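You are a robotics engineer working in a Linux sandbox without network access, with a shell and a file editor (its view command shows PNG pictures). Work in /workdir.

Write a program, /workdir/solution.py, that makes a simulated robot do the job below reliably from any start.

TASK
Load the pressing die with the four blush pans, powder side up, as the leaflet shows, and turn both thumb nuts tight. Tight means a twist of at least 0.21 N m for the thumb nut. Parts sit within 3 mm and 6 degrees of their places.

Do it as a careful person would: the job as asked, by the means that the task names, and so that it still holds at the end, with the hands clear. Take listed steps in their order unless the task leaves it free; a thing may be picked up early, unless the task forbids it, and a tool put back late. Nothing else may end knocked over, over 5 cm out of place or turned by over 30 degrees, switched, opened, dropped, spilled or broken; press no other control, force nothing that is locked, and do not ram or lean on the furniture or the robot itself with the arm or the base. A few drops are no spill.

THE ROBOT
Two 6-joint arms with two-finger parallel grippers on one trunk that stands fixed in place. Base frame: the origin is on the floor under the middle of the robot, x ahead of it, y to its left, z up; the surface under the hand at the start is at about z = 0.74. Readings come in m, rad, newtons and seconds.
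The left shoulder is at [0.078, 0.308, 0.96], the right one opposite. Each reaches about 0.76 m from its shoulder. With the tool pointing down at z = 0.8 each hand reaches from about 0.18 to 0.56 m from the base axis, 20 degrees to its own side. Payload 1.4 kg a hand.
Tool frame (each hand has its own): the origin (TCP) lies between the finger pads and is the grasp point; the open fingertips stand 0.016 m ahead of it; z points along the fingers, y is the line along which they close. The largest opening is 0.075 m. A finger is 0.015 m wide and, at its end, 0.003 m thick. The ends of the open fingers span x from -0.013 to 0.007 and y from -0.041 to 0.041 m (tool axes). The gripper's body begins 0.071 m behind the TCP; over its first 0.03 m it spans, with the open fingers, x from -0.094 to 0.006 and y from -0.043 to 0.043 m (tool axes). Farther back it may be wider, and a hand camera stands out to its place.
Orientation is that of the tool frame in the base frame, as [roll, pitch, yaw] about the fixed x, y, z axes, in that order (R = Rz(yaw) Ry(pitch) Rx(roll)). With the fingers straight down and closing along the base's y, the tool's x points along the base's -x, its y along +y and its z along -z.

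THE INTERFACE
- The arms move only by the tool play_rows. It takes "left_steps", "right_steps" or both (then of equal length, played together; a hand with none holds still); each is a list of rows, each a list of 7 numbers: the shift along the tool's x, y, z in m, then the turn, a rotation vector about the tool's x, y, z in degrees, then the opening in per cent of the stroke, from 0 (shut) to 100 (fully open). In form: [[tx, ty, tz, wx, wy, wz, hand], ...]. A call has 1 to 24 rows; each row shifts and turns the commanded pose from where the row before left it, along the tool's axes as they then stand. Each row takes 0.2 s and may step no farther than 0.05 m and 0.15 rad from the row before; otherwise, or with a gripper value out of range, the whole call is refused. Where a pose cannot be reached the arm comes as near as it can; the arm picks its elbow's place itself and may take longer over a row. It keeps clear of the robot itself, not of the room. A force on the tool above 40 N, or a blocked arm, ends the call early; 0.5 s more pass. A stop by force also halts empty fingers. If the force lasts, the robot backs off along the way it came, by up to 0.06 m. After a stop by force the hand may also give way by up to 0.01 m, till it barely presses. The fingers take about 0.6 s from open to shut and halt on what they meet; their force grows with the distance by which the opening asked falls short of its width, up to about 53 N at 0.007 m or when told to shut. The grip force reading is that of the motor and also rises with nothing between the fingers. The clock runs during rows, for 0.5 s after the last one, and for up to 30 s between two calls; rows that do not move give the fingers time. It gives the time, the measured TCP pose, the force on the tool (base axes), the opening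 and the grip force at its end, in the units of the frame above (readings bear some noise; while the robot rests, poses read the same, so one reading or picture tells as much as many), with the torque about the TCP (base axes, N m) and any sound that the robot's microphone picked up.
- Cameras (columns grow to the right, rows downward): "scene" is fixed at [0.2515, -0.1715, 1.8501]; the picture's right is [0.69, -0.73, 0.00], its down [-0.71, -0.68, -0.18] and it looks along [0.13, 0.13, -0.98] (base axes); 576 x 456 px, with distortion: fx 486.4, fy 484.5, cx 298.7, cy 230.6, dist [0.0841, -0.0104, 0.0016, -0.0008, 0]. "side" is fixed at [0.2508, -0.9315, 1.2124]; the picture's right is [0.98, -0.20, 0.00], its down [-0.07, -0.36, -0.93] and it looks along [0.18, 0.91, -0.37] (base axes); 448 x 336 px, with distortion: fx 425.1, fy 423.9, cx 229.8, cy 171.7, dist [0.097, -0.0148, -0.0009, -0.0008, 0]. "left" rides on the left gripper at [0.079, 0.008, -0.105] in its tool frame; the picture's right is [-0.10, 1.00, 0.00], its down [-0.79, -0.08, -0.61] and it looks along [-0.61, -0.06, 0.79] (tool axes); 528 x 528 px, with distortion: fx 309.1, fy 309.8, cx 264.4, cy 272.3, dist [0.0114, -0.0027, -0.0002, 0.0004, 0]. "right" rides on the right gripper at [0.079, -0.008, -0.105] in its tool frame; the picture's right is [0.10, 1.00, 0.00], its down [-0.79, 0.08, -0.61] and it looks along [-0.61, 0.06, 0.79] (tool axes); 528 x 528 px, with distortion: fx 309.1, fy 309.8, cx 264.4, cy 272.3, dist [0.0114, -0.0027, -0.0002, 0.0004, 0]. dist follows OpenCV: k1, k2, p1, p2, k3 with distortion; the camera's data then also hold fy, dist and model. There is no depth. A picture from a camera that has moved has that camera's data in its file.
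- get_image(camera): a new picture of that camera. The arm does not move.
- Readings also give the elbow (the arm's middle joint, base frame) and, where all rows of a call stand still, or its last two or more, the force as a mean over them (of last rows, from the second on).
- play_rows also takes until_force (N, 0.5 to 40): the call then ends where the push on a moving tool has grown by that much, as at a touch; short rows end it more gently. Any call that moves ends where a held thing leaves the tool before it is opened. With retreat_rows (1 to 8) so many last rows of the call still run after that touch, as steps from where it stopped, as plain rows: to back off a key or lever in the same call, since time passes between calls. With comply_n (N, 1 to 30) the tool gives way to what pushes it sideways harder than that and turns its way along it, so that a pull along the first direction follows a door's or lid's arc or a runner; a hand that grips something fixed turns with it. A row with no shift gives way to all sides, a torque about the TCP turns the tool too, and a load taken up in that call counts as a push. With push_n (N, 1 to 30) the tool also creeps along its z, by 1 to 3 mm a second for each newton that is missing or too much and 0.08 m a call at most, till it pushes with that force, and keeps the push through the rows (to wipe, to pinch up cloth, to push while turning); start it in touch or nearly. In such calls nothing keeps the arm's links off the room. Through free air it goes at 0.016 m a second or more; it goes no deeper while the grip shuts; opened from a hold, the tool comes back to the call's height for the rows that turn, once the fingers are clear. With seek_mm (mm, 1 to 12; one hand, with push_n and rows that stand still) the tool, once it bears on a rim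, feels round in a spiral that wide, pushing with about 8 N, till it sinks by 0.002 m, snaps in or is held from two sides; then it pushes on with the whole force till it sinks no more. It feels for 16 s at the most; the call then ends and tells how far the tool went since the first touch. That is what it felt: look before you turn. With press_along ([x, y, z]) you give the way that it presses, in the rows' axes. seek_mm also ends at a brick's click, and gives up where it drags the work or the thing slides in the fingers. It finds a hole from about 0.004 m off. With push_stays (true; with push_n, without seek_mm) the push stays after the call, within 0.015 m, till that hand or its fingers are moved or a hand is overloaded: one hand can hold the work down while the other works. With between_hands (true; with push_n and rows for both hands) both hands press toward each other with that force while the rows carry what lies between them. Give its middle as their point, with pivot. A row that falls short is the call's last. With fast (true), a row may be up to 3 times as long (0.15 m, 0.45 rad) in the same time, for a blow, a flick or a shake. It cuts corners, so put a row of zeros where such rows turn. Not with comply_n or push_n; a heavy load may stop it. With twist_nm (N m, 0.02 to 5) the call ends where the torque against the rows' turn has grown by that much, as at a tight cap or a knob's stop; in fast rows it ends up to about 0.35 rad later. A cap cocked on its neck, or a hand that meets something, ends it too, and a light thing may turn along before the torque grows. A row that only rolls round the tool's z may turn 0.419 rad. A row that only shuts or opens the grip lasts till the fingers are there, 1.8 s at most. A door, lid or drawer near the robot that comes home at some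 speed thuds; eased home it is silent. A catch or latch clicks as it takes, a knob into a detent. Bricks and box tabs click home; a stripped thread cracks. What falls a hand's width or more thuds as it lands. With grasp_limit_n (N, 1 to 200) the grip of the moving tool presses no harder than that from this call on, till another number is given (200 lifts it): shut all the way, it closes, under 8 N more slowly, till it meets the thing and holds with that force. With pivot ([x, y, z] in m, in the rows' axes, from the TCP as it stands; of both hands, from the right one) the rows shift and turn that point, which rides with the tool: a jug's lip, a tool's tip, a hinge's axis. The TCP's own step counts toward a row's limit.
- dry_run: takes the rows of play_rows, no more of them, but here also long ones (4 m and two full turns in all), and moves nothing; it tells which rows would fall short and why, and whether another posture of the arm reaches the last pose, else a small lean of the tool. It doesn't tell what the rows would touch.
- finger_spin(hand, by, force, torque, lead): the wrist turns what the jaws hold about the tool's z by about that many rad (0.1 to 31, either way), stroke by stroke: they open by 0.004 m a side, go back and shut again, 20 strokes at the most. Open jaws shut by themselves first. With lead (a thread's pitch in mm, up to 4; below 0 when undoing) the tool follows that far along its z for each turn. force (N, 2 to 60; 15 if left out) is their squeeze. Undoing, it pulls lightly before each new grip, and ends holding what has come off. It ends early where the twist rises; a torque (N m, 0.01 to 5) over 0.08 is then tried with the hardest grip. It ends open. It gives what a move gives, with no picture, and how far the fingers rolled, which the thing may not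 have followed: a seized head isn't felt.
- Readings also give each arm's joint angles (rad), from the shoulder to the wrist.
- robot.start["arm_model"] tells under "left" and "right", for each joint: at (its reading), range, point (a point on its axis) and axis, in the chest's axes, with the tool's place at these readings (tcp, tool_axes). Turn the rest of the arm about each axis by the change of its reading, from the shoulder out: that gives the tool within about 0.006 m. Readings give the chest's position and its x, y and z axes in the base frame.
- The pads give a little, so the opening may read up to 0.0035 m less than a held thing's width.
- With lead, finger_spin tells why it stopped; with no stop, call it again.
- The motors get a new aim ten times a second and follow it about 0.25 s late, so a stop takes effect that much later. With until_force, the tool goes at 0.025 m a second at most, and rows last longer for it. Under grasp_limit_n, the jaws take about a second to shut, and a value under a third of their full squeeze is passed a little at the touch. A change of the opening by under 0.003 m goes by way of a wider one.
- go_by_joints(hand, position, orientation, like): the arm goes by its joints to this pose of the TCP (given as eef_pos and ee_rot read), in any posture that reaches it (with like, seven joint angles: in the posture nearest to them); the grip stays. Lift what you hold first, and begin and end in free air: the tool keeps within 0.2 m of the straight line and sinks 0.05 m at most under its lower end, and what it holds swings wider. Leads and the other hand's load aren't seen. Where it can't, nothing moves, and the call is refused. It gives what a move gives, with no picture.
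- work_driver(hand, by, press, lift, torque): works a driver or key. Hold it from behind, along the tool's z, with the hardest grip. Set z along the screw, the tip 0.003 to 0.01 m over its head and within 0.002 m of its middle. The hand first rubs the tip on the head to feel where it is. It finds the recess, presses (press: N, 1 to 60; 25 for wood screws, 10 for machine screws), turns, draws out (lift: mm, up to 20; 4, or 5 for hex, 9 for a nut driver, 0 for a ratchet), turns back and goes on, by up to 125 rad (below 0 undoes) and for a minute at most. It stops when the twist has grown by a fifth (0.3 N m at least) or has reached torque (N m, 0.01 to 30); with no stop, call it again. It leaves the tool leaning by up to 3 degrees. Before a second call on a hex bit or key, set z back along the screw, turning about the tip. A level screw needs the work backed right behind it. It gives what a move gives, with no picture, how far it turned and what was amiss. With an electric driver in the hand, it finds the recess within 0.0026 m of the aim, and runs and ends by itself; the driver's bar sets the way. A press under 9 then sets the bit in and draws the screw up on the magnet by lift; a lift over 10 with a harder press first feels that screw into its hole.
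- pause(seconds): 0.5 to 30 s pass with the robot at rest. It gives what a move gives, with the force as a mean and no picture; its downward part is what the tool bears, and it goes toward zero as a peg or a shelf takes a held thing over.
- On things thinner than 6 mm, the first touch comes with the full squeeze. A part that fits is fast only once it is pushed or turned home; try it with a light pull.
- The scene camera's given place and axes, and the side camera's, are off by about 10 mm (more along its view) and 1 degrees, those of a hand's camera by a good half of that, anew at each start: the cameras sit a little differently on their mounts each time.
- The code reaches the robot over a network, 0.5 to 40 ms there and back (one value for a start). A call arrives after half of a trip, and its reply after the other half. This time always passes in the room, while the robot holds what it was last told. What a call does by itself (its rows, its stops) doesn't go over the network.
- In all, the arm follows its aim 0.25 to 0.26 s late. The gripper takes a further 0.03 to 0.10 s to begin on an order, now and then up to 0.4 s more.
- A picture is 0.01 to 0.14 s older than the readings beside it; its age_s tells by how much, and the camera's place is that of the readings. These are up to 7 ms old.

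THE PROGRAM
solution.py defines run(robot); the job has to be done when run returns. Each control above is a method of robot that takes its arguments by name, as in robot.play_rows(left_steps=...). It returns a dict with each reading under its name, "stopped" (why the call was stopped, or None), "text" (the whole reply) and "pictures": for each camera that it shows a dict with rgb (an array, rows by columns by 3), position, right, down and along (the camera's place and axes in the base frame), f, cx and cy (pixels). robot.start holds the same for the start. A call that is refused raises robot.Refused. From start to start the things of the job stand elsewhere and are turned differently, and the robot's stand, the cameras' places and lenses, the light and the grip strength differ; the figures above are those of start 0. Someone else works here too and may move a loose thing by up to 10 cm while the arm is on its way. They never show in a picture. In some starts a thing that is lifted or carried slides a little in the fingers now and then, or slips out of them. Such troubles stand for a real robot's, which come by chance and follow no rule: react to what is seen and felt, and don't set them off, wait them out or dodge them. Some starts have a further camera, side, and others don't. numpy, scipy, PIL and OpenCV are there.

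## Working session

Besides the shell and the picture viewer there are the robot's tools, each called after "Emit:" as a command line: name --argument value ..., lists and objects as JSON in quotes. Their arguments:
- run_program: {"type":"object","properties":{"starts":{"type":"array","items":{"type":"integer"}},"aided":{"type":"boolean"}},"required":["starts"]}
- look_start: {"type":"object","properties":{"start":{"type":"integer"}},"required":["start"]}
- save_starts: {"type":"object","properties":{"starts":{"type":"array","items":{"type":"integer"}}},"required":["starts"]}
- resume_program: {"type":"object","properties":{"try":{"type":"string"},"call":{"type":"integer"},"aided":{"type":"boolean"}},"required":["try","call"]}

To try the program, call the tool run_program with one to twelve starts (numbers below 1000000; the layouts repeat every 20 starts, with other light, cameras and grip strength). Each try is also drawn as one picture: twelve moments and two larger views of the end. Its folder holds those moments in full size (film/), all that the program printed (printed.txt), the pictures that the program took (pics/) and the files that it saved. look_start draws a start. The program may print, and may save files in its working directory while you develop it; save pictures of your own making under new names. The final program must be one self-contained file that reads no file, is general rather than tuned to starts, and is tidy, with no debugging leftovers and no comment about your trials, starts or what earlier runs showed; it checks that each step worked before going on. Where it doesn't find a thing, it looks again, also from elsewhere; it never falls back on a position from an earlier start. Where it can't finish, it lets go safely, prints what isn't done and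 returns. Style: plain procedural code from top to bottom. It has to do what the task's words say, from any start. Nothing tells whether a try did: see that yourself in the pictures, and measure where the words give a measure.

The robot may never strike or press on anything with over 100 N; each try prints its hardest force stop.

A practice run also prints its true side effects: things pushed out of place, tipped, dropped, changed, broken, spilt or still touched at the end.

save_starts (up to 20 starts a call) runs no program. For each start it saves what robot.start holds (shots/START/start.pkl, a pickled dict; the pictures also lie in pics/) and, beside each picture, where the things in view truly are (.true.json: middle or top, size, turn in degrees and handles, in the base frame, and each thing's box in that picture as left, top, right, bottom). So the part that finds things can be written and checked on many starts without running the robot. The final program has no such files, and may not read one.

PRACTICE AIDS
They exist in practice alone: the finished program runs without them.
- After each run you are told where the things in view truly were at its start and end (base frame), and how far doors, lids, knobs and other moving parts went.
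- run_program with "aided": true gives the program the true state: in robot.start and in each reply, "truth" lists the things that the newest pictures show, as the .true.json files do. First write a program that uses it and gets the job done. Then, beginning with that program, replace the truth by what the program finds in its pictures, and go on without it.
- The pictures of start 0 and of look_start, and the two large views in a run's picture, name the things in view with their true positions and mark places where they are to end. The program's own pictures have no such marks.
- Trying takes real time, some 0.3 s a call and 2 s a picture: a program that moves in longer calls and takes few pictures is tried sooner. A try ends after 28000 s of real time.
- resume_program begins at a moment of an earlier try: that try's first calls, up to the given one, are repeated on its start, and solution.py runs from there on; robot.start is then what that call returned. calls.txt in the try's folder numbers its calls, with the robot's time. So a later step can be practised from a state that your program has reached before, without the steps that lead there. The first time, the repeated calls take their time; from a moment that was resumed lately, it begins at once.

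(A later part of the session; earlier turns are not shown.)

```bash
cd /workdir && cat src/25_parts.py src/30_belief.py
```

```text
# ---------------------------------------------------------------- the parts and the gripper

TABLE, BOARD_TOP = 0.74, 0.752
PLATFORM, POST_TOP = 0.022, 0.0897
POSTS = (-0.098, 0.098)
POCKETS = (-0.063, -0.021, 0.021, 0.063)
PLATES = ("nest plate", "guide plate", "pressure bar")
SMALL_PARTS = {"blush pan": 4, "brass punch": 4, "thumb nut": 2, "thrust collar": 2}


def plate(half_width, half_height, post_hole, pocket):
    holes = [(0.0, y, post_hole) for y in POSTS] + [(0.0, y, pocket) for y in POCKETS if pocket]
    return [slab((half_width, 0.112), (-half_height, half_height), 0.003, holes=holes)]


SHAPES = {
    "board": [slab((0.144, 0.309), (-0.012, 0.0), 0.0085, rims=(0, 1), gap=0.006),
              slab((0.0066, 0.0353), (0.0, 0.0002), 0.0001, (-0.132, 0.26), rims=(0, 1))],
    "die": [slab((0.045, 0.12), (0.001, 0.014), 0.003, rims=(0.4, 0.7)),
            slab((0.023, 0.1118), (0.014, PLATFORM), 0.002, rims=(0.4, 0.7)),
            slab((0.0061, 0.0401), (0.014, 0.0142), 0.0001, (-0.0345, 0.0), rims=(0, 1))]
    + [disc(0.004, (PLATFORM, 0.067), (0.0, y), rims=(0, 0)) for y in POSTS]
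    + [disc(0.00385, (0.067, POST_TOP), (0.0, y), rims=(0, 1)) for y in POSTS],
    "nest plate": plate(0.025, 0.003, 0.00436, 0.0163),
    "guide plate": plate(0.025, 0.007, 0.00443, 0.01725),
    "pressure bar": plate(0.015, 0.006, 0.0043, 0),
    "blush pan": [disc(0.016, (-0.005, 0.0048), rims=(0.5, 0)), disc(0.0157, (0.0048, 0.005), rims=(0, 1))],
    "brass punch": [disc(0.0165, (-0.01, 0.013)), disc(0.0148, (-0.013, -0.01), rims=(1, 0))],
    "thrust collar": [disc(0.01, (-0.005, 0.005), bore=0.0044)],
    "thumb nut": [disc(0.0147, (-0.0045, 0.0085), bore=0.004), disc(0.008, (-0.0085, -0.0045), bore=0.004, rims=(1, 0))],
    "tray": [slab((0.09, 0.095), (-0.0175, 0.0175), 0.012)],
}

# Sections of a finger: tool z, the x of its back and front edge, and its thickness.
FINGER = np.array([[16.6, -6, 5.1, 3.0], [5, -16.5, 5.2, 5.0], [-11, -31, 5.3, 7.8], [-30, -52, 5.4, 15.7],
                   [-47, -80, 5.5, 21.5], [-63, -94, 6, 23]]) / 1000
# Lines of a finger that stand out in the hand's camera: x, y from the pad, z.
FINGER_LINES = [np.array(line) / 1000 for line in (
    [[5.11, 3.2, 15], [5.17, 4.95, 5], [5.24, 6.7, -5], [5.27, 7.8, -11], [5.33, 11.5, -20], [5.39, 15.65, -30], [5.47, 20.6, -42]],
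    [[-8.16, 0.25, 14], [-15.53, 0.18, 6], [-24.45, 0.59, -4], [-34.59, 1.34, -15], [-45.42, 2.07, -27]],
    [[5.11, 0.9, 16.63], [5.11, 1.9, 16.63]])]
STROKE = 0.0755


def corners(xs, ys, zs):
    return np.array([[x, y, z] for z in zs for y in ys for x in xs])


def finger_blocks(gap):
    """The fingers as convex blocks of eight corners, in the tool's axes."""
    return [np.vstack([corners((back, front), (side * gap / 2, side * (gap / 2 + thick)), [z]) for z, back, front, thick in pair])
            for side in (1, -1) for pair in zip(FINGER, FINGER[1:])]


def housing_blocks(gap):
    wide = max(0.043, gap / 2 + 0.025)
    camera = corners(*[(-0.012, 0.012), (-0.021, 0.021), (-0.012, 0.012)]) @ turn([0, 0.66, 0]) + [0.0876, 0, -0.116]
    return [corners((-0.095, 0.008), (-wide, wide), (-0.085, -0.058)), corners((-0.075, -0.013), (-0.031, 0.031), (-0.2, -0.085)),
            corners((-0.013, 0.08), (-0.013, 0.013), (-0.125, -0.115)), camera]


def skin(block, spacing):
    """Points on the faces of a block."""
    cube = block.reshape(2, 2, 2, 3)
    steps = [np.linspace(0, 1, 2 + int(np.linalg.norm(np.diff(cube, axis=k), axis=-1).max() / spacing)) for k in range(3)]
    points = np.einsum("ai,bj,ck,ijkd->abcd", *[np.column_stack([1 - s, s]) for s in steps], cube)
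    on_face = np.ones(points.shape[:3], bool)
    on_face[1:-1, 1:-1, 1:-1] = False
    return points[on_face]


def finger_edges(gap):
    rows = []
    for side in (1, -1):
        for line in FINGER_LINES:
            line = (line + [0, gap / 2, 0]) * [1, side, 1]
            for a, b in zip(line, line[1:]):
                count = 2 + int(np.linalg.norm(b - a) / 0.002)
                rows += [[*(a + (b - a) * (i + 0.5) / count), *((b - a) / count), 1.0] for i in range(count)]
    return np.array(rows)


def extent(kind):
    """Half the size of a part along its own axes, and the middle of that box."""
    low = np.min([[*(solid["at"] - solid["half"]), solid["z"][0]] for solid in SHAPES[kind]], 0)
    high = np.max([[*(solid["at"] + solid["half"]), solid["z"][1]] for solid in SHAPES[kind]], 0)
    return (high - low) / 2, (high + low) / 2


def surface(kind):
    """Points on a part's outside."""
    points = []
    for solid in SHAPES[kind]:
        outline = slab(solid["half"], solid["z"], solid["corner"], rims=(1, 0), gap=0.006)["rim"][:, :2]
        outline = outline[::2] if kind in SMALL_PARTS else outline
        (z0, z1), rings = solid["z"], []
        rings += [(1.0, z) for z in np.linspace(z0, z1, 2 + int((z1 - z0) / 0.004))]
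        rings += [(scale, z) for z in (z0, z1) for scale in (0.25, 0.5, 0.75)]
        points += [np.column_stack([scale * outline + solid["at"], np.full(len(outline), z)]) for scale, z in rings]
    return np.vstack(points)


HALF = {kind: extent(kind)[0] for kind in SHAPES}
SURFACE = {kind: surface(kind) for kind in SHAPES}


# ---------------------------------------------------------------- where things are
# One Kalman filter holds the errors of both arms, the mounts of the cameras and the pose of every part.
# A body is a dict; its pose "T" is given in its parent (a hand, the die), or in the base frame.

EYE = {"left": ([0.0793, 0.008, -0.1048], [-0.4962, -0.5479, 1.6013]), "right": ([0.0793, -0.008, -0.1048], [-0.5331, -0.4841, 1.4153])}
LINK_MASSES = np.array([1.2, 0.85, 0.46, 0.36, 0.7])
# An arm's errors: joint offsets, joint give per N m, shift and turn of its root, and a slow drift of the tool.
ARM_ERRORS = np.array([0] * 6 + [0, 0.6, 1.2, 4.5, 15, 15] + [0, 0, 0, 0, -17, 0] + [0] * 6) / 1000
ARM_SPREAD = np.array([15, 15, 15, 65, 20, 45] + [0.01, 0.5, 0.8, 3, 8, 8] + [20, 5, 5, 7, 8, 7] + [0.8] * 3 + [2.5] * 3) / 1000


def twisted(t):
    return pose(t[:3], turn(t[3:]))


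def twist_of(T):
    return np.concatenate([T[:3, 3], turn_vector(T[:3, :3])])


def adjoint(T):
    A = np.zeros((6, 6))
    A[:3, :3] = A[3:, 3:] = T[:3, :3]
    A[:3, 3:] = np.cross(T[:3, 3], T[:3, :3].T).T
    return A


def gravity_torques(hand, q):
    T, points, axes = forward(hand, q)
    middles = np.vstack([(points[1:4] + points[2:5]) / 2, points[4], apply(T, [-0.04, 0, -0.1])])
    carried = (np.arange(1, 6) >= np.arange(6)[:, None]) * LINK_MASSES
    lever = carried @ middles - carried.sum(1)[:, None] * points
    return 9.81 * (lever[:, 0] * axes[:, 1] - lever[:, 1] * axes[:, 0])


def root_error(arm):
    root = pose(arm_root(arm["hand"]))
    return root @ twisted(arm["errors"][12:18]) @ inverse(root)


def true_links(arm, q):
    """True tool pose, joint points and joint axes at these joint readings."""
    e, B = arm["errors"], root_error(arm)
    T, points, axes = forward(arm["hand"], q + e[:6] + e[6:12] * gravity_torques(arm["hand"], q))
    return B @ T @ twisted(e[18:]), apply(B, points), axes @ B[:3, :3].T


def readings_for(arm, T):
    """Joint readings that truly put the tool at T, and how far within the arm's range they lie (m; below zero, out of it)."""
    hand, e = arm["hand"], arm["errors"]
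    q, spare = joints_for(hand, inverse(root_error(arm)) @ T @ inverse(twisted(e[18:])))
    q = q - e[:6]
    q = q - e[6:12] * gravity_torques(hand, q)
    read_spare = (UPPER_ARM + FOREARM) * (1 - np.cos(max(q[2] - ELBOW_ZERO, 0) / 2))
    return q, min(spare - 0.003, read_spare - 0.006, 0.2 * (np.minimum(q - JOINT_LOW, JOINT_HIGH - q).min() - 0.04))


def place(body):
    return body["T"] if body["parent"] is None else place(body["parent"]) @ body["T"]


def add_body(world, kind, T, spread, parent=None):
    n = len(world["P"])
    body = {"kind": kind, "T": T, "parent": parent, "slot": slice(n, n + len(spread)), "known": False}
    world["P"] = block_diag(world["P"], np.diag(np.square(spread)))
    world["bodies"].append(body)
    return body


def new_world(robot):
    start = robot.start
    world = {"robot": robot, "P": np.zeros((0, 0)), "bodies": [], "cameras": {}, "grey": {}, "random": np.random.default_rng(0),
             "failed grasps": [], "working": None}
    for hand in HANDS:
        arm = world[hand] = add_body(world, "arm", None, ARM_SPREAD)
        arm.update(hand=hand, errors=ARM_ERRORS.copy(), q=joints_for(hand, read_pose(start, hand))[0], aim=read_pose(start, hand),
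                   opening=100.0, load=None)
        world["cameras"][hand] = add_body(world, "camera", pose(EYE[hand][0], turn(EYE[hand][1])), [0.005, 0.005, 0.009] + [0.025] * 3, arm)
    world["cameras"]["scene"] = add_body(world, "camera", stated_pose(start["pictures"]["scene"]), [0.012, 0.012, 0.025] + [0.018] * 3)
    take_readings(world, start)
    for hand in HANDS:
        G = (adjoint(inverse(world[hand]["T"])) @ sensitivity(world, world[hand]))[:3]
        absorb(world, G, np.zeros((3, 3)), np.eye(3) / 0.007 ** 2, np.zeros(3))
    kinds = ["board", "die", *PLATES, "tray"] + [kind for kind, count in SMALL_PARTS.items() for _ in range(count)]
    world["things"] = [add_body(world, kind, pose(), [1.0] * 6) for kind in kinds]
    world.update({thing["kind"]: thing for thing in world["things"] if thing["kind"] not in SMALL_PARTS})
    return world


def read_pose(reply, hand):
    return pose(reply[hand + "_eef_pos"], Rotation.from_euler("xyz", reply[hand + "_ee_rot"]).as_matrix())


def take_readings(world, reply):
    """Follow the arms; the farther one has moved, the less is known of its drift."""
    world["reply"], P = reply, world["P"]
    for hand in HANDS:
        arm = world[hand]
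        q = joints_for(hand, read_pose(reply, hand))[0]
        kept = np.exp(-np.linalg.norm(q - arm["q"]) / 0.8)
        drift = slice(arm["slot"].stop - 6, arm["slot"].stop)
        P[drift] *= kept
        P[:, drift] *= kept
        P[drift, drift] += (1 - kept ** 2) * np.diag(ARM_SPREAD[18:] ** 2)
        arm["errors"][18:] *= kept
        arm.update(q=q, read=read_pose(reply, hand), gap=reply[hand + "_finger_gap"], T=true_links(arm, q)[0],
                   force=np.array(reply.get(hand + "_mean force", reply[hand + "_wrist_force"])))


def sensitivity(world, body):
    """How the body moves in the base frame with each number of the filter."""
    J = np.zeros((6, len(world["P"]))) if body["parent"] is None else sensitivity(world, body["parent"])
    if body["kind"] == "arm":
        T, points, axes = true_links(body, body["q"])
        joints = np.vstack([np.cross(points, axes).T, axes.T])
        J[:, body["slot"]] = np.hstack([joints, joints * gravity_torques(body["hand"], body["q"]),
                                        adjoint(pose(arm_root(body["hand"]))), adjoint(T)])
    else:
        J[:, body["slot"]] = adjoint(place(body))
    return J


def relative_sensitivity(world, bodies, viewer):
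    J = sensitivity(world, viewer)
    return np.vstack([adjoint(inverse(place(body))) @ (sensitivity(world, body) - J) for body in bodies])


def nudge(world, change):
    for body in world["bodies"]:
        if body["kind"] == "arm":
            body["errors"] = body["errors"] + change[body["slot"]]
            body["T"] = true_links(body, body["q"])[0]
        else:
            body["T"] = body["T"] @ twisted(change[body["slot"]])


def absorb(world, G, floor, H, pull):
    """Kalman update with a measurement of G x that has the information H and a systematic error of covariance floor."""
    PG = world["P"] @ G.T
    gain = PG @ np.linalg.inv(np.eye(len(G)) + H @ (G @ PG + floor))
    nudge(world, gain @ pull)
    P = world["P"] - gain @ H @ PG.T
    world["P"] = (P + P.T) / 2


def set_body(world, body, T, spread, parent=None, seen_from=None):
    """Start a body afresh at T; when a camera has seen it there, it shares that camera's error."""
    body.update(T=T if parent is None else inverse(place(parent)) @ T, parent=parent, known=True)
    rows = np.zeros((6, len(world["P"])))
    if seen_from is not None:
        rows = adjoint(inverse(T)) @ (sensitivity(world, seen_from) - (0 if parent is None else sensitivity(world, parent)))
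    replace_rows(world, body, rows)
    loosen(world, body, spread)


def replace_rows(world, body, rows):
    F = np.eye(len(world["P"]))
    F[body["slot"]] = rows
    world["P"] = F @ world["P"] @ F.T


def attach(world, body, parent):
    """From now on the body moves with this parent (None: with nothing)."""
    T, J = place(body), sensitivity(world, body)
    body.update(T=T if parent is None else inverse(place(parent)) @ T, parent=parent)
    replace_rows(world, body, adjoint(inverse(T)) @ (J - (0 if parent is None else sensitivity(world, parent))))


def loosen(world, body, spread):
    """The body may have moved by about so much, along and about its own axes."""
    last = slice(body["slot"].stop - 6, body["slot"].stop)
    world["P"][last, last] += np.diag(np.square(spread))


def pin(world, body, T, spread, to=None):
    """Take in that the body lies at T, within so much along and about its own axes."""
    G = relative_sensitivity(world, [body], to or world["board"])
    H = np.diag(1 / np.square(spread))
    absorb(world, G, np.zeros((6, 6)), H, H @ twist_of(inverse(place(body)) @ T))


def lying_about(world, without=()):
    """The known things that no hand holds."""
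    return [thing for thing in world["things"] if thing["known"] and not any(thing is other for other in without)
            and not any(thing is world[hand]["load"] for hand in HANDS)]


def ground_height(world, xy, without=()):
    """Height of what lies level beneath these points, the posts aside."""
    z = np.full(xy.shape[:-1], TABLE)
    for thing in lying_about(world, without):
        T = place(thing)
        if thing["kind"] not in SMALL_PARTS and thing["kind"] != "tray":
            local = (xy - T[:2, 3]) @ T[:2, :2]
            if np.all(np.abs(local) < HALF[thing["kind"]][:2], axis=-1).any():
                for solid in SHAPES[thing["kind"]][:2]:
                    z = np.where(outside_flat(solid, local, False) < 0, np.maximum(z, T[2, 3] + solid["z"][1]), z)
    return z


def at_rest(world, thing, T):
    """The pose lowered or raised till the thing rests on what is beneath it."""
    points = apply(T, SURFACE[thing["kind"]])
    return shifted(T, UP * np.max(ground_height(world, points[:, :2], [thing]) - points[:, 2]))
```

```bash
cd /workdir && cat src/40_edges.py src/45_search.py
```

```text
# ---------------------------------------------------------------- fitting the parts' edges to a picture

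def arm_blocks(arm, q, gap):
    """An arm as convex blocks in the base frame: fingers, housing, then links."""
    T, points, _ = true_links(arm, q)
    blocks = [apply(T, block) for block in finger_blocks(gap) + housing_blocks(gap)]
    for a, b in zip(points[1:4], points[2:5]):
        along = unit(b - a)
        across = unit(np.cross(points[3] - points[0], UP))
        frame = pose(a, np.column_stack([across, np.cross(along, across), along]))
        blocks.append(apply(frame, corners((-0.045, 0.045), (-0.042, 0.042), (-0.035, np.linalg.norm(b - a) + 0.035))))
    return blocks


def new_shot(world, name, picture):
    shot = {"name": name, "camera": world["cameras"][name], "rgb": np.asarray(picture["rgb"], np.float32), "lens": lens_of(picture)}
    mask_robot(world, shot)
    return shot


def mask_robot(world, shot):
    """Note for each pixel how near the robot itself is, where it shows."""
    to_camera = inverse(place(shot["camera"]))
    depth = np.full(shot["rgb"].shape[:2], 9.0, np.float32)
    patches = []
    for hand in HANDS:
        blocks = arm_blocks(world[hand], world[hand]["q"], world[hand]["gap"])
        for block in blocks[:-5] if hand == shot["name"] else blocks:
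            points = skin(apply(to_camera, block), 0.02)
            points = points[points[:, 2] > 0.01]
            if len(points) > 2:
                patches.append((points[:, 2].min(), cv2.convexHull(np.round(project(shot["lens"], points)).astype(np.int32))))
    for near, hull in sorted(patches, key=lambda patch: -patch[0]):
        cv2.fillConvexPoly(depth, hull, float(near))
    shot.update(robot=cv2.erode(depth, np.ones((7, 7))), maps={})


def in_sight(world, shot, points, without=()):
    """Which points of the base frame the picture shows."""
    C = place(shot["camera"])
    local = apply(inverse(C), points)
    pixels = project(shot["lens"], local).astype(int)
    seen = (local[:, 2] > 0.03) & (pixels > 3).all(1) & (pixels < np.array(shot["robot"].shape[::-1]) - 4).all(1)
    seen[seen] = shot["robot"][pixels[seen, 1], pixels[seen, 0]] > local[seen, 2] + 0.01
    starts = points + 0.003 * (C[:3, 3] - points) / np.linalg.norm(local, axis=1)[:, None]
    for other in world["things"]:
        if other["known"] and not any(other is body for body in without) and seen.any():
            back = inverse(place(other))
            for solid in SHAPES[other["kind"]]:
                if solid["z"][1] - solid["z"][0] > 0.001:
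                    grow = -0.001 if other["kind"] == "board" else 0.0005
                    seen[seen] = ~hidden_by(solid, apply(back, starts[seen]), apply(back, C[:3, 3]), grow)
    return seen


def own_edges(shot, kind, T):
    rows, seen = edges_of(SHAPES[kind], apply(inverse(T), place(shot["camera"])[:3, 3]))
    return rows[seen]


def visible_edges(world, shot, body, T):
    if body["kind"] == "arm":
        return finger_edges(body["gap"])
    rows = own_edges(shot, body["kind"], T)
    return rows[in_sight(world, shot, apply(T, rows[:, :3]), [body])]


def edge_pixels(lens, M, rows):
    """Pixel, direction, normal and length in the picture of each edge sample."""
    pixels = project(lens, apply(M, rows[:, :3]))
    along = 10 * (project(lens, apply(M, rows[:, :3] + 0.1 * rows[:, 3:6])) - pixels)
    length = np.linalg.norm(along, axis=1) + 1e-9
    along /= length[:, None]
    return pixels, along, along[:, ::-1] * [1, -1], length


def pixel_rates(lens, M, points):
    """How the pixels of a body's points move with its twist."""
    local = apply(M, points)
    D = np.stack([project(lens, local + 1e-5 * axis) - project(lens, local) for axis in M[:3, :3].T], -1) / 1e-5
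    return np.concatenate([D, np.cross(points[:, None], D)], -1)


def edges_across(rgb, pixels, along, normal, reach):
    """Offsets and strengths of the colour steps on each sample's normal."""
    steps = np.arange(-reach - 1.5, reach + 1.51, 0.5)
    line = pixels[:, None] + steps[None, :, None] * normal[:, None]
    colours = sum(sample(rgb, line + k * along[:, None]) for k in (-1.2, 0, 1.2)) / 3
    slope = np.linalg.norm(colours[:, 4:] - colours[:, :-4] + colours[:, 3:-1] - colours[:, 1:-3], axis=2) / 2
    before, here, after = slope[:, :-2], slope[:, 1:-1], slope[:, 2:]
    peak = (here > before) & (here >= after) & (here > 6) & (here > 0.25 * here.max(1, keepdims=True))
    return steps[3:-3] + peak * 0.25 * (before - after) / np.minimum(before - 2 * here + after, -1e-6), peak * here


def fit_edges(shot, items, prior, reaches):
    """Fit bodies, given as (edge rows, pose), to the picture.

    Gives their twists, the information and the pull for the filter, and the share of each outline that was found."""
    to_camera, twists = inverse(place(shot["camera"])), np.zeros((len(items), 6))
    for reach in reaches:
        found = []
        for (rows, T), twist in zip(items, twists):
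            M = to_camera @ T @ twisted(twist)
            pixels, along, normal, length = edge_pixels(shot["lens"], M, rows)
            offsets, strengths = edges_across(shot["rgb"], pixels, along, normal, reach)
            rates = np.einsum("mi,mij->mj", normal, pixel_rates(shot["lens"], M, rows[:, :3]))
            found.append((rates, offsets + (rates @ twist)[:, None], strengths, rows[:, 6] * np.minimum(length / 2, 2)))
        for slack in np.geomspace(reach / 2, max(reach / 6, 0.6), 5):
            blocks, pulls, shares = [], [], []
            for (rates, offsets, strengths, weights), twist in zip(found, twists):
                misses = offsets - (rates @ twist)[:, None]
                best = np.arange(len(rates)), np.argmax(np.sqrt(strengths) / (1 + (misses / slack / 2) ** 2), 1)
                clear = strengths[best] ** 2 / (strengths[best] ** 2 + 15 ** 2)
                w = weights * clear / (1 + (misses[best] / slack) ** 2) ** 2
                blocks.append(rates.T @ (rates * w[:, None]))
                pulls.append(rates.T @ (w * offsets[best]))
                shares.append(np.average((np.abs(misses[best]) < 0.9) & (clear > 0), weights=weights))
            H, pull = block_diag(*blocks), np.concatenate(pulls)
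            twists = (prior @ np.linalg.solve(np.eye(len(H)) + H @ prior, pull)).reshape(-1, 6)
    return twists, H, pull, np.array(shares)


def error_floor(shot, body):
    """The error that one picture of a body has, however many edges it shows."""
    to_eye = apply(inverse(place(body)), place(shot["camera"])[:3, 3])
    size = 0.03 if body["kind"] == "arm" else min(HALF[body["kind"]].max(), 0.08)
    across = (0.5 if body["kind"] == "board" else 0.15) * np.linalg.norm(to_eye) / shot["lens"][0]
    return across ** 2 * block_diag(np.eye(3) + np.outer(to_eye, to_eye) / size ** 2, np.eye(3) / size ** 2)


def measure(world, shot, bodies, reaches=(4, 2.5), enough=0.5):
    """Update the filter from the edges of these bodies; each gets its "match", None where too little of it shows."""
    items = [(visible_edges(world, shot, body, place(body)), place(body)) for body in bodies]
    for body in bodies:
        body["match"] = None
    keep = [k for k, (rows, _) in enumerate(items) if len(rows) >= 14]
    while keep:
        G = relative_sensitivity(world, [bodies[k] for k in keep], shot["camera"])
        floor = block_diag(*[error_floor(shot, bodies[k]) for k in keep])
        _, H, pull, shares = fit_edges(shot, [items[k] for k in keep], G @ world["P"] @ G.T + floor, reaches)
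        for k, share in zip(keep, shares):
            bodies[k]["match"] = share
        if shares.min() >= enough:
            absorb(world, G, floor, H, pull)
            return True
        keep = [k for k, share in zip(keep, shares) if share >= enough]
    return False


# ---------------------------------------------------------------- searching a picture

# Ranges of warmth (red over blue), pinkness and brightness, as logarithms against the grey of the board.
COLOURS = {
    "board": ((-0.2, 0.19), (-0.14, 0.14), (-0.6, 0.45)),
    "arm": ((-9, 9), (-9, 9), (-9, -0.65)),
    "tray": ((-9, 0.3), (-9, 0.3), (-9, -0.5)),
    "nest plate": ((-0.15, 0.2), (-0.12, 0.12), (0.2, 9)),
    "guide plate": ((-9, -0.35), (-9, 9), (-9, 9)),
    "pressure bar": ((0.5, 9), (0.6, 9), (-9, 9)),
    "blush pan": ((0.12, 0.75), (0.14, 0.58), (-0.7, 9)),
    "brass punch": ((0.6, 9), (-9, 0.13), (-1.2, 9)),
    "thrust collar": ((0.06, 0.27), (-0.12, 0.06), (-0.45, 9)),
    "thumb nut": ((-0.25, 0.45), (-0.2, 0.2), (-9, -0.42)),
}
TURNS, MARGIN = 8, 48


def colour_map(world, shot, rgb, kind):
    """How much each pixel looks like a kind of part, from 0 to 1."""
    r, g, b = cv2.split(np.log((rgb + 6) / world["grey"].get(shot["name"], np.float32([137, 135, 130]))))
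    fit = 1.0
    for value, (low, high), soft in zip((r - b, r - g + 0.56 * (b - g), g), COLOURS[kind], (0.08, 0.08, 0.2)):
        fit = fit * np.clip(0.5 + np.minimum(value - low, high - value) / soft, 0, 1)
    if kind == "brass punch":
        fit = np.maximum(fit, (g > 0.38) & (g - b > 0.12) & (r - g < 0.5 * (g - b)))
    return fit


def edge_maps(rgb):
    """For each direction, where the picture has an edge across it."""
    gx, gy = cv2.Sobel(rgb, -1, 1, 0) / 4, cv2.Sobel(rgb, -1, 0, 1) / 4
    xx, xy, yy = [np.einsum("ijk,ijk->ij", a, b) for a, b in ((gx, gx), (gx, gy), (gy, gy))]
    power = xx + yy + 1e-3
    clear = power / (cv2.dilate(power, np.ones((3, 3))) + 16 ** 2)
    maps = []
    for a in np.arange(TURNS) * np.pi / TURNS:
        c, s = float(np.cos(a)), float(np.sin(a))
        m = clear * np.square(np.square((c * c * xx + 2 * c * s * xy + s * s * yy) / power))
        maps.append(2 * (cv2.GaussianBlur(m, (0, 0), 0.8) - cv2.blur(m, (13, 13))))
    return maps


def evidence(world, shot, shrink):
    """Edge and colour maps of the shrunk picture, with an empty margin."""
    if shrink not in shot["maps"]:
        height, width = np.array(shot["robot"].shape) // shrink
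        rgb = cv2.resize(shot["rgb"][:height * shrink, :width * shrink], (width, height), interpolation=cv2.INTER_AREA)
        colours = [cv2.GaussianBlur(colour_map(world, shot, rgb, kind), (0, 0), 0.7) - 0.5 for kind in COLOURS]
        free = shot["robot"][shrink // 2::shrink, shrink // 2::shrink][:height, :width] > 8
        shot["maps"][shrink] = np.pad(np.float32(edge_maps(rgb) + colours) * free, ((0, 0), (MARGIN, MARGIN), (MARGIN, MARGIN)))
    return shot["maps"][shrink]


def pattern(shot, kind, T, edges):
    """What a body should look like, in its own axes: point, tangent, weight and colour (-1 for an edge)."""
    view = unit(apply(inverse(T), place(shot["camera"])[:3, 3]))
    weights = edges[:, 6] * np.linalg.norm(np.cross(edges[:, 3:6], view), axis=1)
    rows = [np.column_stack([edges[:, :6], weights / max(weights.sum(), 1e-9), -np.ones(len(edges))])]
    if kind in SMALL_PARTS:
        points = SURFACE[kind][SURFACE[kind][:, 2] > (0.004 if kind == "blush pan" else -1)]
        middle, first = np.array([0, 0, 0.005 if kind == "blush pan" else 0]), unit(np.cross(view, [0.01, 0, 1]))
        ways = np.array([np.cos(a) * first + np.sin(a) * np.cross(view, first) for a in np.arange(20) * np.pi / 10])
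        rim = points[np.argmax(points @ ways.T, 0)] - middle
        inside, around = middle + np.vstack([0.55 * rim, 0.8 * rim]), middle + rim + 0.004 * ways
    elif kind == "arm":
        inward = np.sign(-edges[::2, :1] * edges[::2, 1:2]) * [0, 0.002, 0]
        inside, around = edges[::2, :3] + inward, edges[::2, :3] - inward
    elif kind in COLOURS:
        solid = SHAPES[kind][0]
        rim = slab(solid["half"], solid["z"], rims=(0, 1), gap=solid["half"].sum() / 12)["rim"]
        out = np.cross(rim[:, 3:6], UP) / np.linalg.norm(rim[:, 3:6], axis=1)[:, None] * solid["half"].min()
        inside, around = rim[:, :3] - 0.16 * out, rim[:, :3] + 0.16 * out + 0.006 * out / solid["half"].min() - [0, 0, 0.006]
    else:
        return rows[0]
    shown = np.clip(4 * view[2], 0, 1) if kind == "blush pan" else 1.0
    for points, sign in ((inside, shown), (around, -shown)):
        rows.append(np.hstack([points, np.tile([0, 0, 0, sign / len(points), list(COLOURS).index(kind)], (len(points), 1))]))
    return np.vstack(rows)


def slide(world, shot, rows, M, shrink, reach):
    """Best score of a pattern within so many pixels of where the pose M (in the camera's axes) puts it, and its pixels there."""
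    maps, reach = evidence(world, shot, shrink), min(int(round(reach / shrink)), MARGIN // 2)
    pixels, _, normal, _ = edge_pixels(shot["lens"], M, rows)
    layer = np.where(rows[:, 7] < 0, np.round(np.arctan2(normal[:, 1], normal[:, 0]) * TURNS / np.pi) % TURNS, TURNS + rows[:, 7]).astype(int)
    corner = np.round((pixels + 0.5) / shrink - 0.5).astype(int) + MARGIN - reach
    windows = np.lib.stride_tricks.sliding_window_view(maps, (2 * reach + 1,) * 2, (1, 2))
    ok = (corner >= 0).all(1) & (corner < windows.shape[2:0:-1]).all(1) & (apply(M, rows[:, :3])[:, 2] > 0.03)
    scores = np.tensordot(np.float32(rows[ok, 6]), windows[layer[ok], corner[ok, 1], corner[ok, 0]], 1)
    row, column = np.unravel_index(np.argmax(scores), scores.shape)
    return float(scores[row, column]), shrink * np.array([column - reach, row - reach])


def twist_for_shift(shot, rows, M, shift, prior):
    """The likeliest twist that moves a pattern by these pixels."""
    pixels = project(shot["lens"], apply(M, rows[:, :3]))
    near = np.argsort(np.linalg.norm(pixels - shot["lens"][2:4], axis=1))[:max(len(rows) // 2, 10)]
    rates = pixel_rates(shot["lens"], M, rows[near, :3]).reshape(-1, 6)
    return prior @ np.linalg.solve(np.eye(6) + rates.T @ rates @ prior / len(near), rates.T @ np.tile(shift, len(near)) / len(near))


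def lock_on(world, shot, bodies, tries=150):
    """Move a rigid group of bodies onto its image, from as far off as the filter allows."""
    C, T = place(shot["camera"]), place(bodies[0])
    patterns, edges = [], []
    for body in bodies:
        D = inverse(T) @ place(body)
        own = finger_edges(body["gap"]) if body["kind"] == "arm" else own_edges(shot, body["kind"], place(body))[::2]
        for rows, pile in ((pattern(shot, body["kind"], place(body), own), patterns), (own, edges)):
            pile.append(np.hstack([apply(D, rows[:, :3]), rows[:, 3:6] @ D[:3, :3].T, rows[:, 6:]]))
    rows, edges = np.vstack(patterns), np.vstack(edges)
    G = relative_sensitivity(world, bodies[:1], shot["camera"])
    prior = G @ world["P"] @ G.T + 1e-10 * np.eye(6)
    rates = pixel_rates(shot["lens"], inverse(C) @ T, rows[:, :3])
    spread = np.median(np.sqrt(np.einsum("mij,jk,mik->m", rates, prior, rates)))
    poses, scale = [T], 1.0
    information = np.linalg.inv(prior + np.diag([0.002] * 3 + [0.004] * 3) ** 2)

    def oddness(guess):
        twist = twist_of(inverse(T) @ guess)
        return twist @ information @ twist

    while True:
        shrink, tried = int(np.clip(round(spread * scale / 7), 1, 6)), []
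        for k, twist in enumerate(world["random"].multivariate_normal(np.zeros(6), prior * scale ** 2, tries)):
            guess = poses[k % len(poses)] @ twisted(twist * (k >= len(poses)))
            score, shift = slide(world, shot, rows, inverse(C) @ guess, shrink, 3 * spread * scale)
            guess = guess @ twisted(twist_for_shift(shot, rows, inverse(C) @ guess, shift, prior))
            tried.append((score - 0.004 * oddness(guess), guess))
        poses = [guess for _, guess in sorted(tried, key=lambda entry: -entry[0])[:6]]
        scale *= 0.5
        if spread * scale < 3.5 and scale < 0.5:
            break
    fits = []
    for guess in poses:
        shown = edges if bodies[0]["kind"] == "arm" else edges[in_sight(world, shot, apply(guess, edges[:, :3]), world["things"])]
        if len(shown) >= 14:
            twists, _, _, shares = fit_edges(shot, [(shown, guess)], prior / 4, (6, 4, 2.5))
            guess = guess @ twisted(twists[0])
            fits.append((slide(world, shot, rows, inverse(C) @ guess, 1, 0)[0] - 0.002 * oddness(guess), shares[0], guess))
    _, share, best = max(fits, key=lambda fit: fit[0], default=(0, 0, T))
    for _ in range(3 if share > 0.45 else 0):
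        G = relative_sensitivity(world, bodies[:1], shot["camera"])
        miss = twist_of(inverse(place(bodies[0])) @ place(shot["camera"]) @ inverse(C) @ best)
        nudge(world, world["P"] @ G.T @ np.linalg.solve(G @ world["P"] @ G.T + 1e-8 * np.eye(6), miss))
    return share > 0.45


def learn_grey(world, shot):
    """Take the board's colour as this camera's grey."""
    points = apply(place(world["board"]), corners(np.linspace(-0.13, 0.13, 14), np.linspace(-0.29, 0.29, 30), [0.001]))
    points = points[in_sight(world, shot, points)]
    if len(points) > 40:
        pixels = project(shot["lens"], apply(inverse(place(shot["camera"])), points))
        world["grey"][shot["name"]] = np.median(sample(shot["rgb"], pixels), 0) + 6
        shot["maps"] = {}


def on_sight_line(shot, point, z):
    eye = place(shot["camera"])[:3, 3]
    return eye + (point - eye) * (z - eye[2]) / min(point[2] - eye[2], -1e-3)


def spots(world, shot, kind, count):
    """The places where the picture, seen from above, has a patch like this kind of part; for a plate also its direction."""
    step, half = 0.002, HALF[kind]
    xs, ys = np.arange(0.15, 0.9, step), np.arange(-0.66, 0.66, step)
    points = np.stack(np.broadcast_arrays(xs[:, None], ys, TABLE + 0.008 + 1.5 * half[2] + 0.01 * (kind in PLATES)), -1)
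    local = apply(inverse(place(shot["camera"])), points)
    pixels = project(shot["lens"], local)
    seen = (local[..., 2] > 0.03) & (sample(np.pad(shot["robot"][1:-1, 1:-1], 1), pixels) > 8)
    rgb = sample(cv2.GaussianBlur(shot["rgb"], (0, 0), 0.6), pixels)
    colour = np.float32(colour_map(world, shot, rgb, kind) * seen)
    span = np.arange(-int(1.6 * half.max() / step) - 2, int(1.6 * half.max() / step) + 3) * step
    xy = np.stack(np.meshgrid(span, span, indexing="ij"), -1)
    yaws, scores = [0.0] if kind in SMALL_PARTS else np.arange(0, np.pi, 10 * DEG), []
    for yaw in yaws:
        off = outside_flat(SHAPES[kind][0], xy @ turn(UP * yaw)[:2, :2], kind != "thumb nut")
        inside, around = np.float32(off < -0.001), np.float32((off > 0.001) & (off < 0.009))
        scores.append(cv2.filter2D(colour, -1, inside / inside.sum() - around / around.sum()))
    if kind in SMALL_PARTS:
        ring = np.exp(-(off / 0.0015) ** 2)
        layer = np.round(np.arctan2(xy[..., 0], xy[..., 1]) * TURNS / np.pi) % TURNS
        parts = [cv2.filter2D(m * seen, -1, np.float32(ring * (layer == k) / ring[layer == k].sum())) for k, m in enumerate(edge_maps(rgb))]
        scores[0] = scores[0] + np.sort(parts, 0)[:5].mean(0)
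    score, found = np.max(scores, 0), []
    for _ in range(count):
        i, j = np.unravel_index(np.argmax(score), score.shape)
        if score[i, j] < 0.22:
            break
        found.append((points[i, j], yaws[np.argmax([s[i, j] for s in scores])]))
        cv2.circle(score, (int(j), int(i)), int(1.6 * half[0] / step), 0, -1)
    return found


def resting_poses(world, shot, thing, point, yaw):
    """The ways a thing seen at this point can lie, each with a bonus for how usual it is."""
    kind, half = thing["kind"], HALF[thing["kind"]]
    if kind not in SMALL_PARTS:
        ground = at_rest(world, thing, pose(point, turn(UP * yaw)))[2, 3]
        return [(pose(on_sight_line(shot, point, ground + lift), turn(UP * (yaw + a * DEG))), 15 * lift)
                for lift in ((0, 0.008) if kind in PLATES else (0,)) for a in np.arange(-7.5, 8, 1.5)]
    ring = np.array([[np.cos(a), np.sin(a)] for a in np.arange(12) * np.pi / 6])
    heights = np.round(ground_height(world, point[:2] + np.vstack([0.01 * ring, 0.03 * ring]), [thing]), 3)
    levels = np.unique(heights)
    ways = [(0, 0, level, 0.12) for level in levels] + [(180, 0, level, 0.0) for level in levels if kind != "thrust collar"]
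    ways += [(90, a, level, 0.0) for level in levels for a in range(0, 180 if kind == "thrust collar" else 360, 20)]
    ways += [(tilt, a, level, 0.0) for level in levels[:-1] for tilt in (18, 32, 48, 62) for a in range(0, 360, 30)
             if heights[12 + a // 30] <= level < heights[12 + (a // 30 + 6) % 12]]
    poses = []
    for tilt, toward, level, bonus in ways:
        R = turn(UP * toward * DEG) @ turn([0, tilt * DEG, 0])
        poses.append((pose(on_sight_line(shot, point, level - (SURFACE[kind] @ R[2]).min()), R), bonus))
    return poses


def recognise(world, shot, thing, point, yaw=0.0, reach=0.012):
    """Score and pose of the resting thing that best explains the picture around a point."""
    kind, C = thing["kind"], place(shot["camera"])
    per_metre = shot["lens"][0] / np.linalg.norm(point - C[:3, 3])
    shrink, tried = int(np.clip(round(0.0011 * per_metre), 1, 3)), []
    for T, bonus in resting_poses(world, shot, thing, point, yaw):
        rows = pattern(shot, kind, T, own_edges(shot, kind, T))
        score, shift = slide(world, shot, rows, inverse(C) @ T, shrink, reach * per_metre)
        way = C[:3, :3] @ sight_lines(shot["lens"], project(shot["lens"], apply(inverse(C), T[:3, 3])) + shift)[0]
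        tried.append((score + bonus, pose(on_sight_line(shot, C[:3, 3] + way, T[2, 3]), T[:3, :3]), bonus))
    best = (0.0, None)
    for _, T, bonus in sorted(tried, key=lambda entry: -entry[0])[:8]:
        for _ in range(2):
            edges = visible_edges(world, shot, thing, T)
            if len(edges) >= 14:
                T = T @ twisted(fit_edges(shot, [(edges, T)], resting_spread(kind, T), (1.5 + shrink,))[0][0])
        score = bonus + slide(world, shot, pattern(shot, kind, T, own_edges(shot, kind, T)), inverse(C) @ T, 1, 0)[0]
        if kind in SMALL_PARTS:
            sunk = [at_rest(world, thing, shifted(T, d))[2, 3] - T[2, 3] for d in corners((-0.003, 0.003), (-0.003, 0.003), [0])]
            score -= 30 * np.clip(max(min(sunk), -max(sunk)) - 0.002, 0, 0.008)
        if score > best[0]:
            best = (score, T)
    return best


def resting_spread(kind, T):
    """Covariance of a resting thing's twist: it keeps its height, and its tilt unless it leans on something."""
    level = abs(T[2, 2]) > 0.99
    tilt = 0.003 if level else 0.02 if abs(T[2, 2]) < 0.1 else 0.15
    spread = np.array([0.004, 0.004, 0.004 if kind in PLATES else 0.0005 if level else 0.001, tilt, tilt, 0.03 if level else 0.15])
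    R = block_diag(T[:3, :3], T[:3, :3])
    return R.T @ np.diag(spread ** 2) @ R


def adopt(world, shot, thing, T, score):
    """Enter a recognised thing in the filter."""
    set_body(world, thing, T, np.zeros(6), seen_from=world["board"])
    thing.update(score=score, sharpness=shot["lens"][0] / np.linalg.norm(T[:3, 3] - place(shot["camera"])[:3, 3]))
    world["P"][thing["slot"], thing["slot"]] += resting_spread(thing["kind"], T)
    measure(world, shot, [thing], (2.5,), 0.3)


def free_spot(world, point, thing):
    """Whether no other known part accounts for this point."""
    return all(outside(SHAPES[other["kind"]][0], apply(inverse(place(other)), point)) > 0.004
               for other in world["things"] if other["known"] and other is not thing and other["kind"] in SMALL_PARTS)


def score_needed(world, kind, T):
    """The plates' holes and the label look somewhat like small parts, so a find there has to be a plain one."""
    on_label = outside_flat(SHAPES["board"][1], apply(inverse(place(world["board"])), T[:3, 3])[:2]) < 0.003
    return 1.35 if kind in SMALL_PARTS and (on_label or ground_height(world, T[None, :2, 3])[0] > BOARD_TOP + 0.003) else 0.95


def find_missing(world, shot, kinds):
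    """Look through a whole picture for the things of these kinds that are missing, or were seen only faintly."""
    for kind in kinds:
        open_ones = [thing for thing in world["things"] if thing["kind"] == kind and not (thing["known"] and thing["score"] > 1.2)]
        if open_ones:
            open_ones.sort(key=lambda thing: -thing["score"] if thing["known"] else 0)
            places = spots(world, shot, kind, 2 * SMALL_PARTS.get(kind, 0) + 4)
            found = [recognise(world, shot, open_ones[-1], point, yaw) for point, yaw in places if free_spot(world, point, open_ones[-1])]
            for score, T in sorted(found, key=lambda entry: -entry[0]):
                if open_ones and score > 0.95 and score > score_needed(world, kind, T) and free_spot(world, T[:3, 3], open_ones[-1]):
                    thing = open_ones.pop()
                    if not thing["known"] or score > thing["score"]:
                        print("found", kind, round(score, 2), (T[:3, 3] * 1000).round(), T[:3, 2].round(2))  #dbg
                        adopt(world, shot, thing, T, score)


def find_board(world, shot):
    """Find the board anywhere in front of the robot, with the die on its middle."""
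    board, die = world["board"], world["die"]
    set_body(world, board, pose([0.5, 0.0, BOARD_TOP]), [0.06, 0.12, 1e-4, 1e-4, 1e-4, 0.08])
    set_body(world, die, place(board) @ pose([-0.005, 0, 0]), [0.002, 0.002, 1e-4, 1e-4, 1e-4, 0.015], seen_from=board)
    found = lock_on(world, shot, [board, die]) and measure(world, shot, [board, die], enough=0.4)
    board["known"] = die["known"] = found
    if found:
        learn_grey(world, shot)
    return found
```

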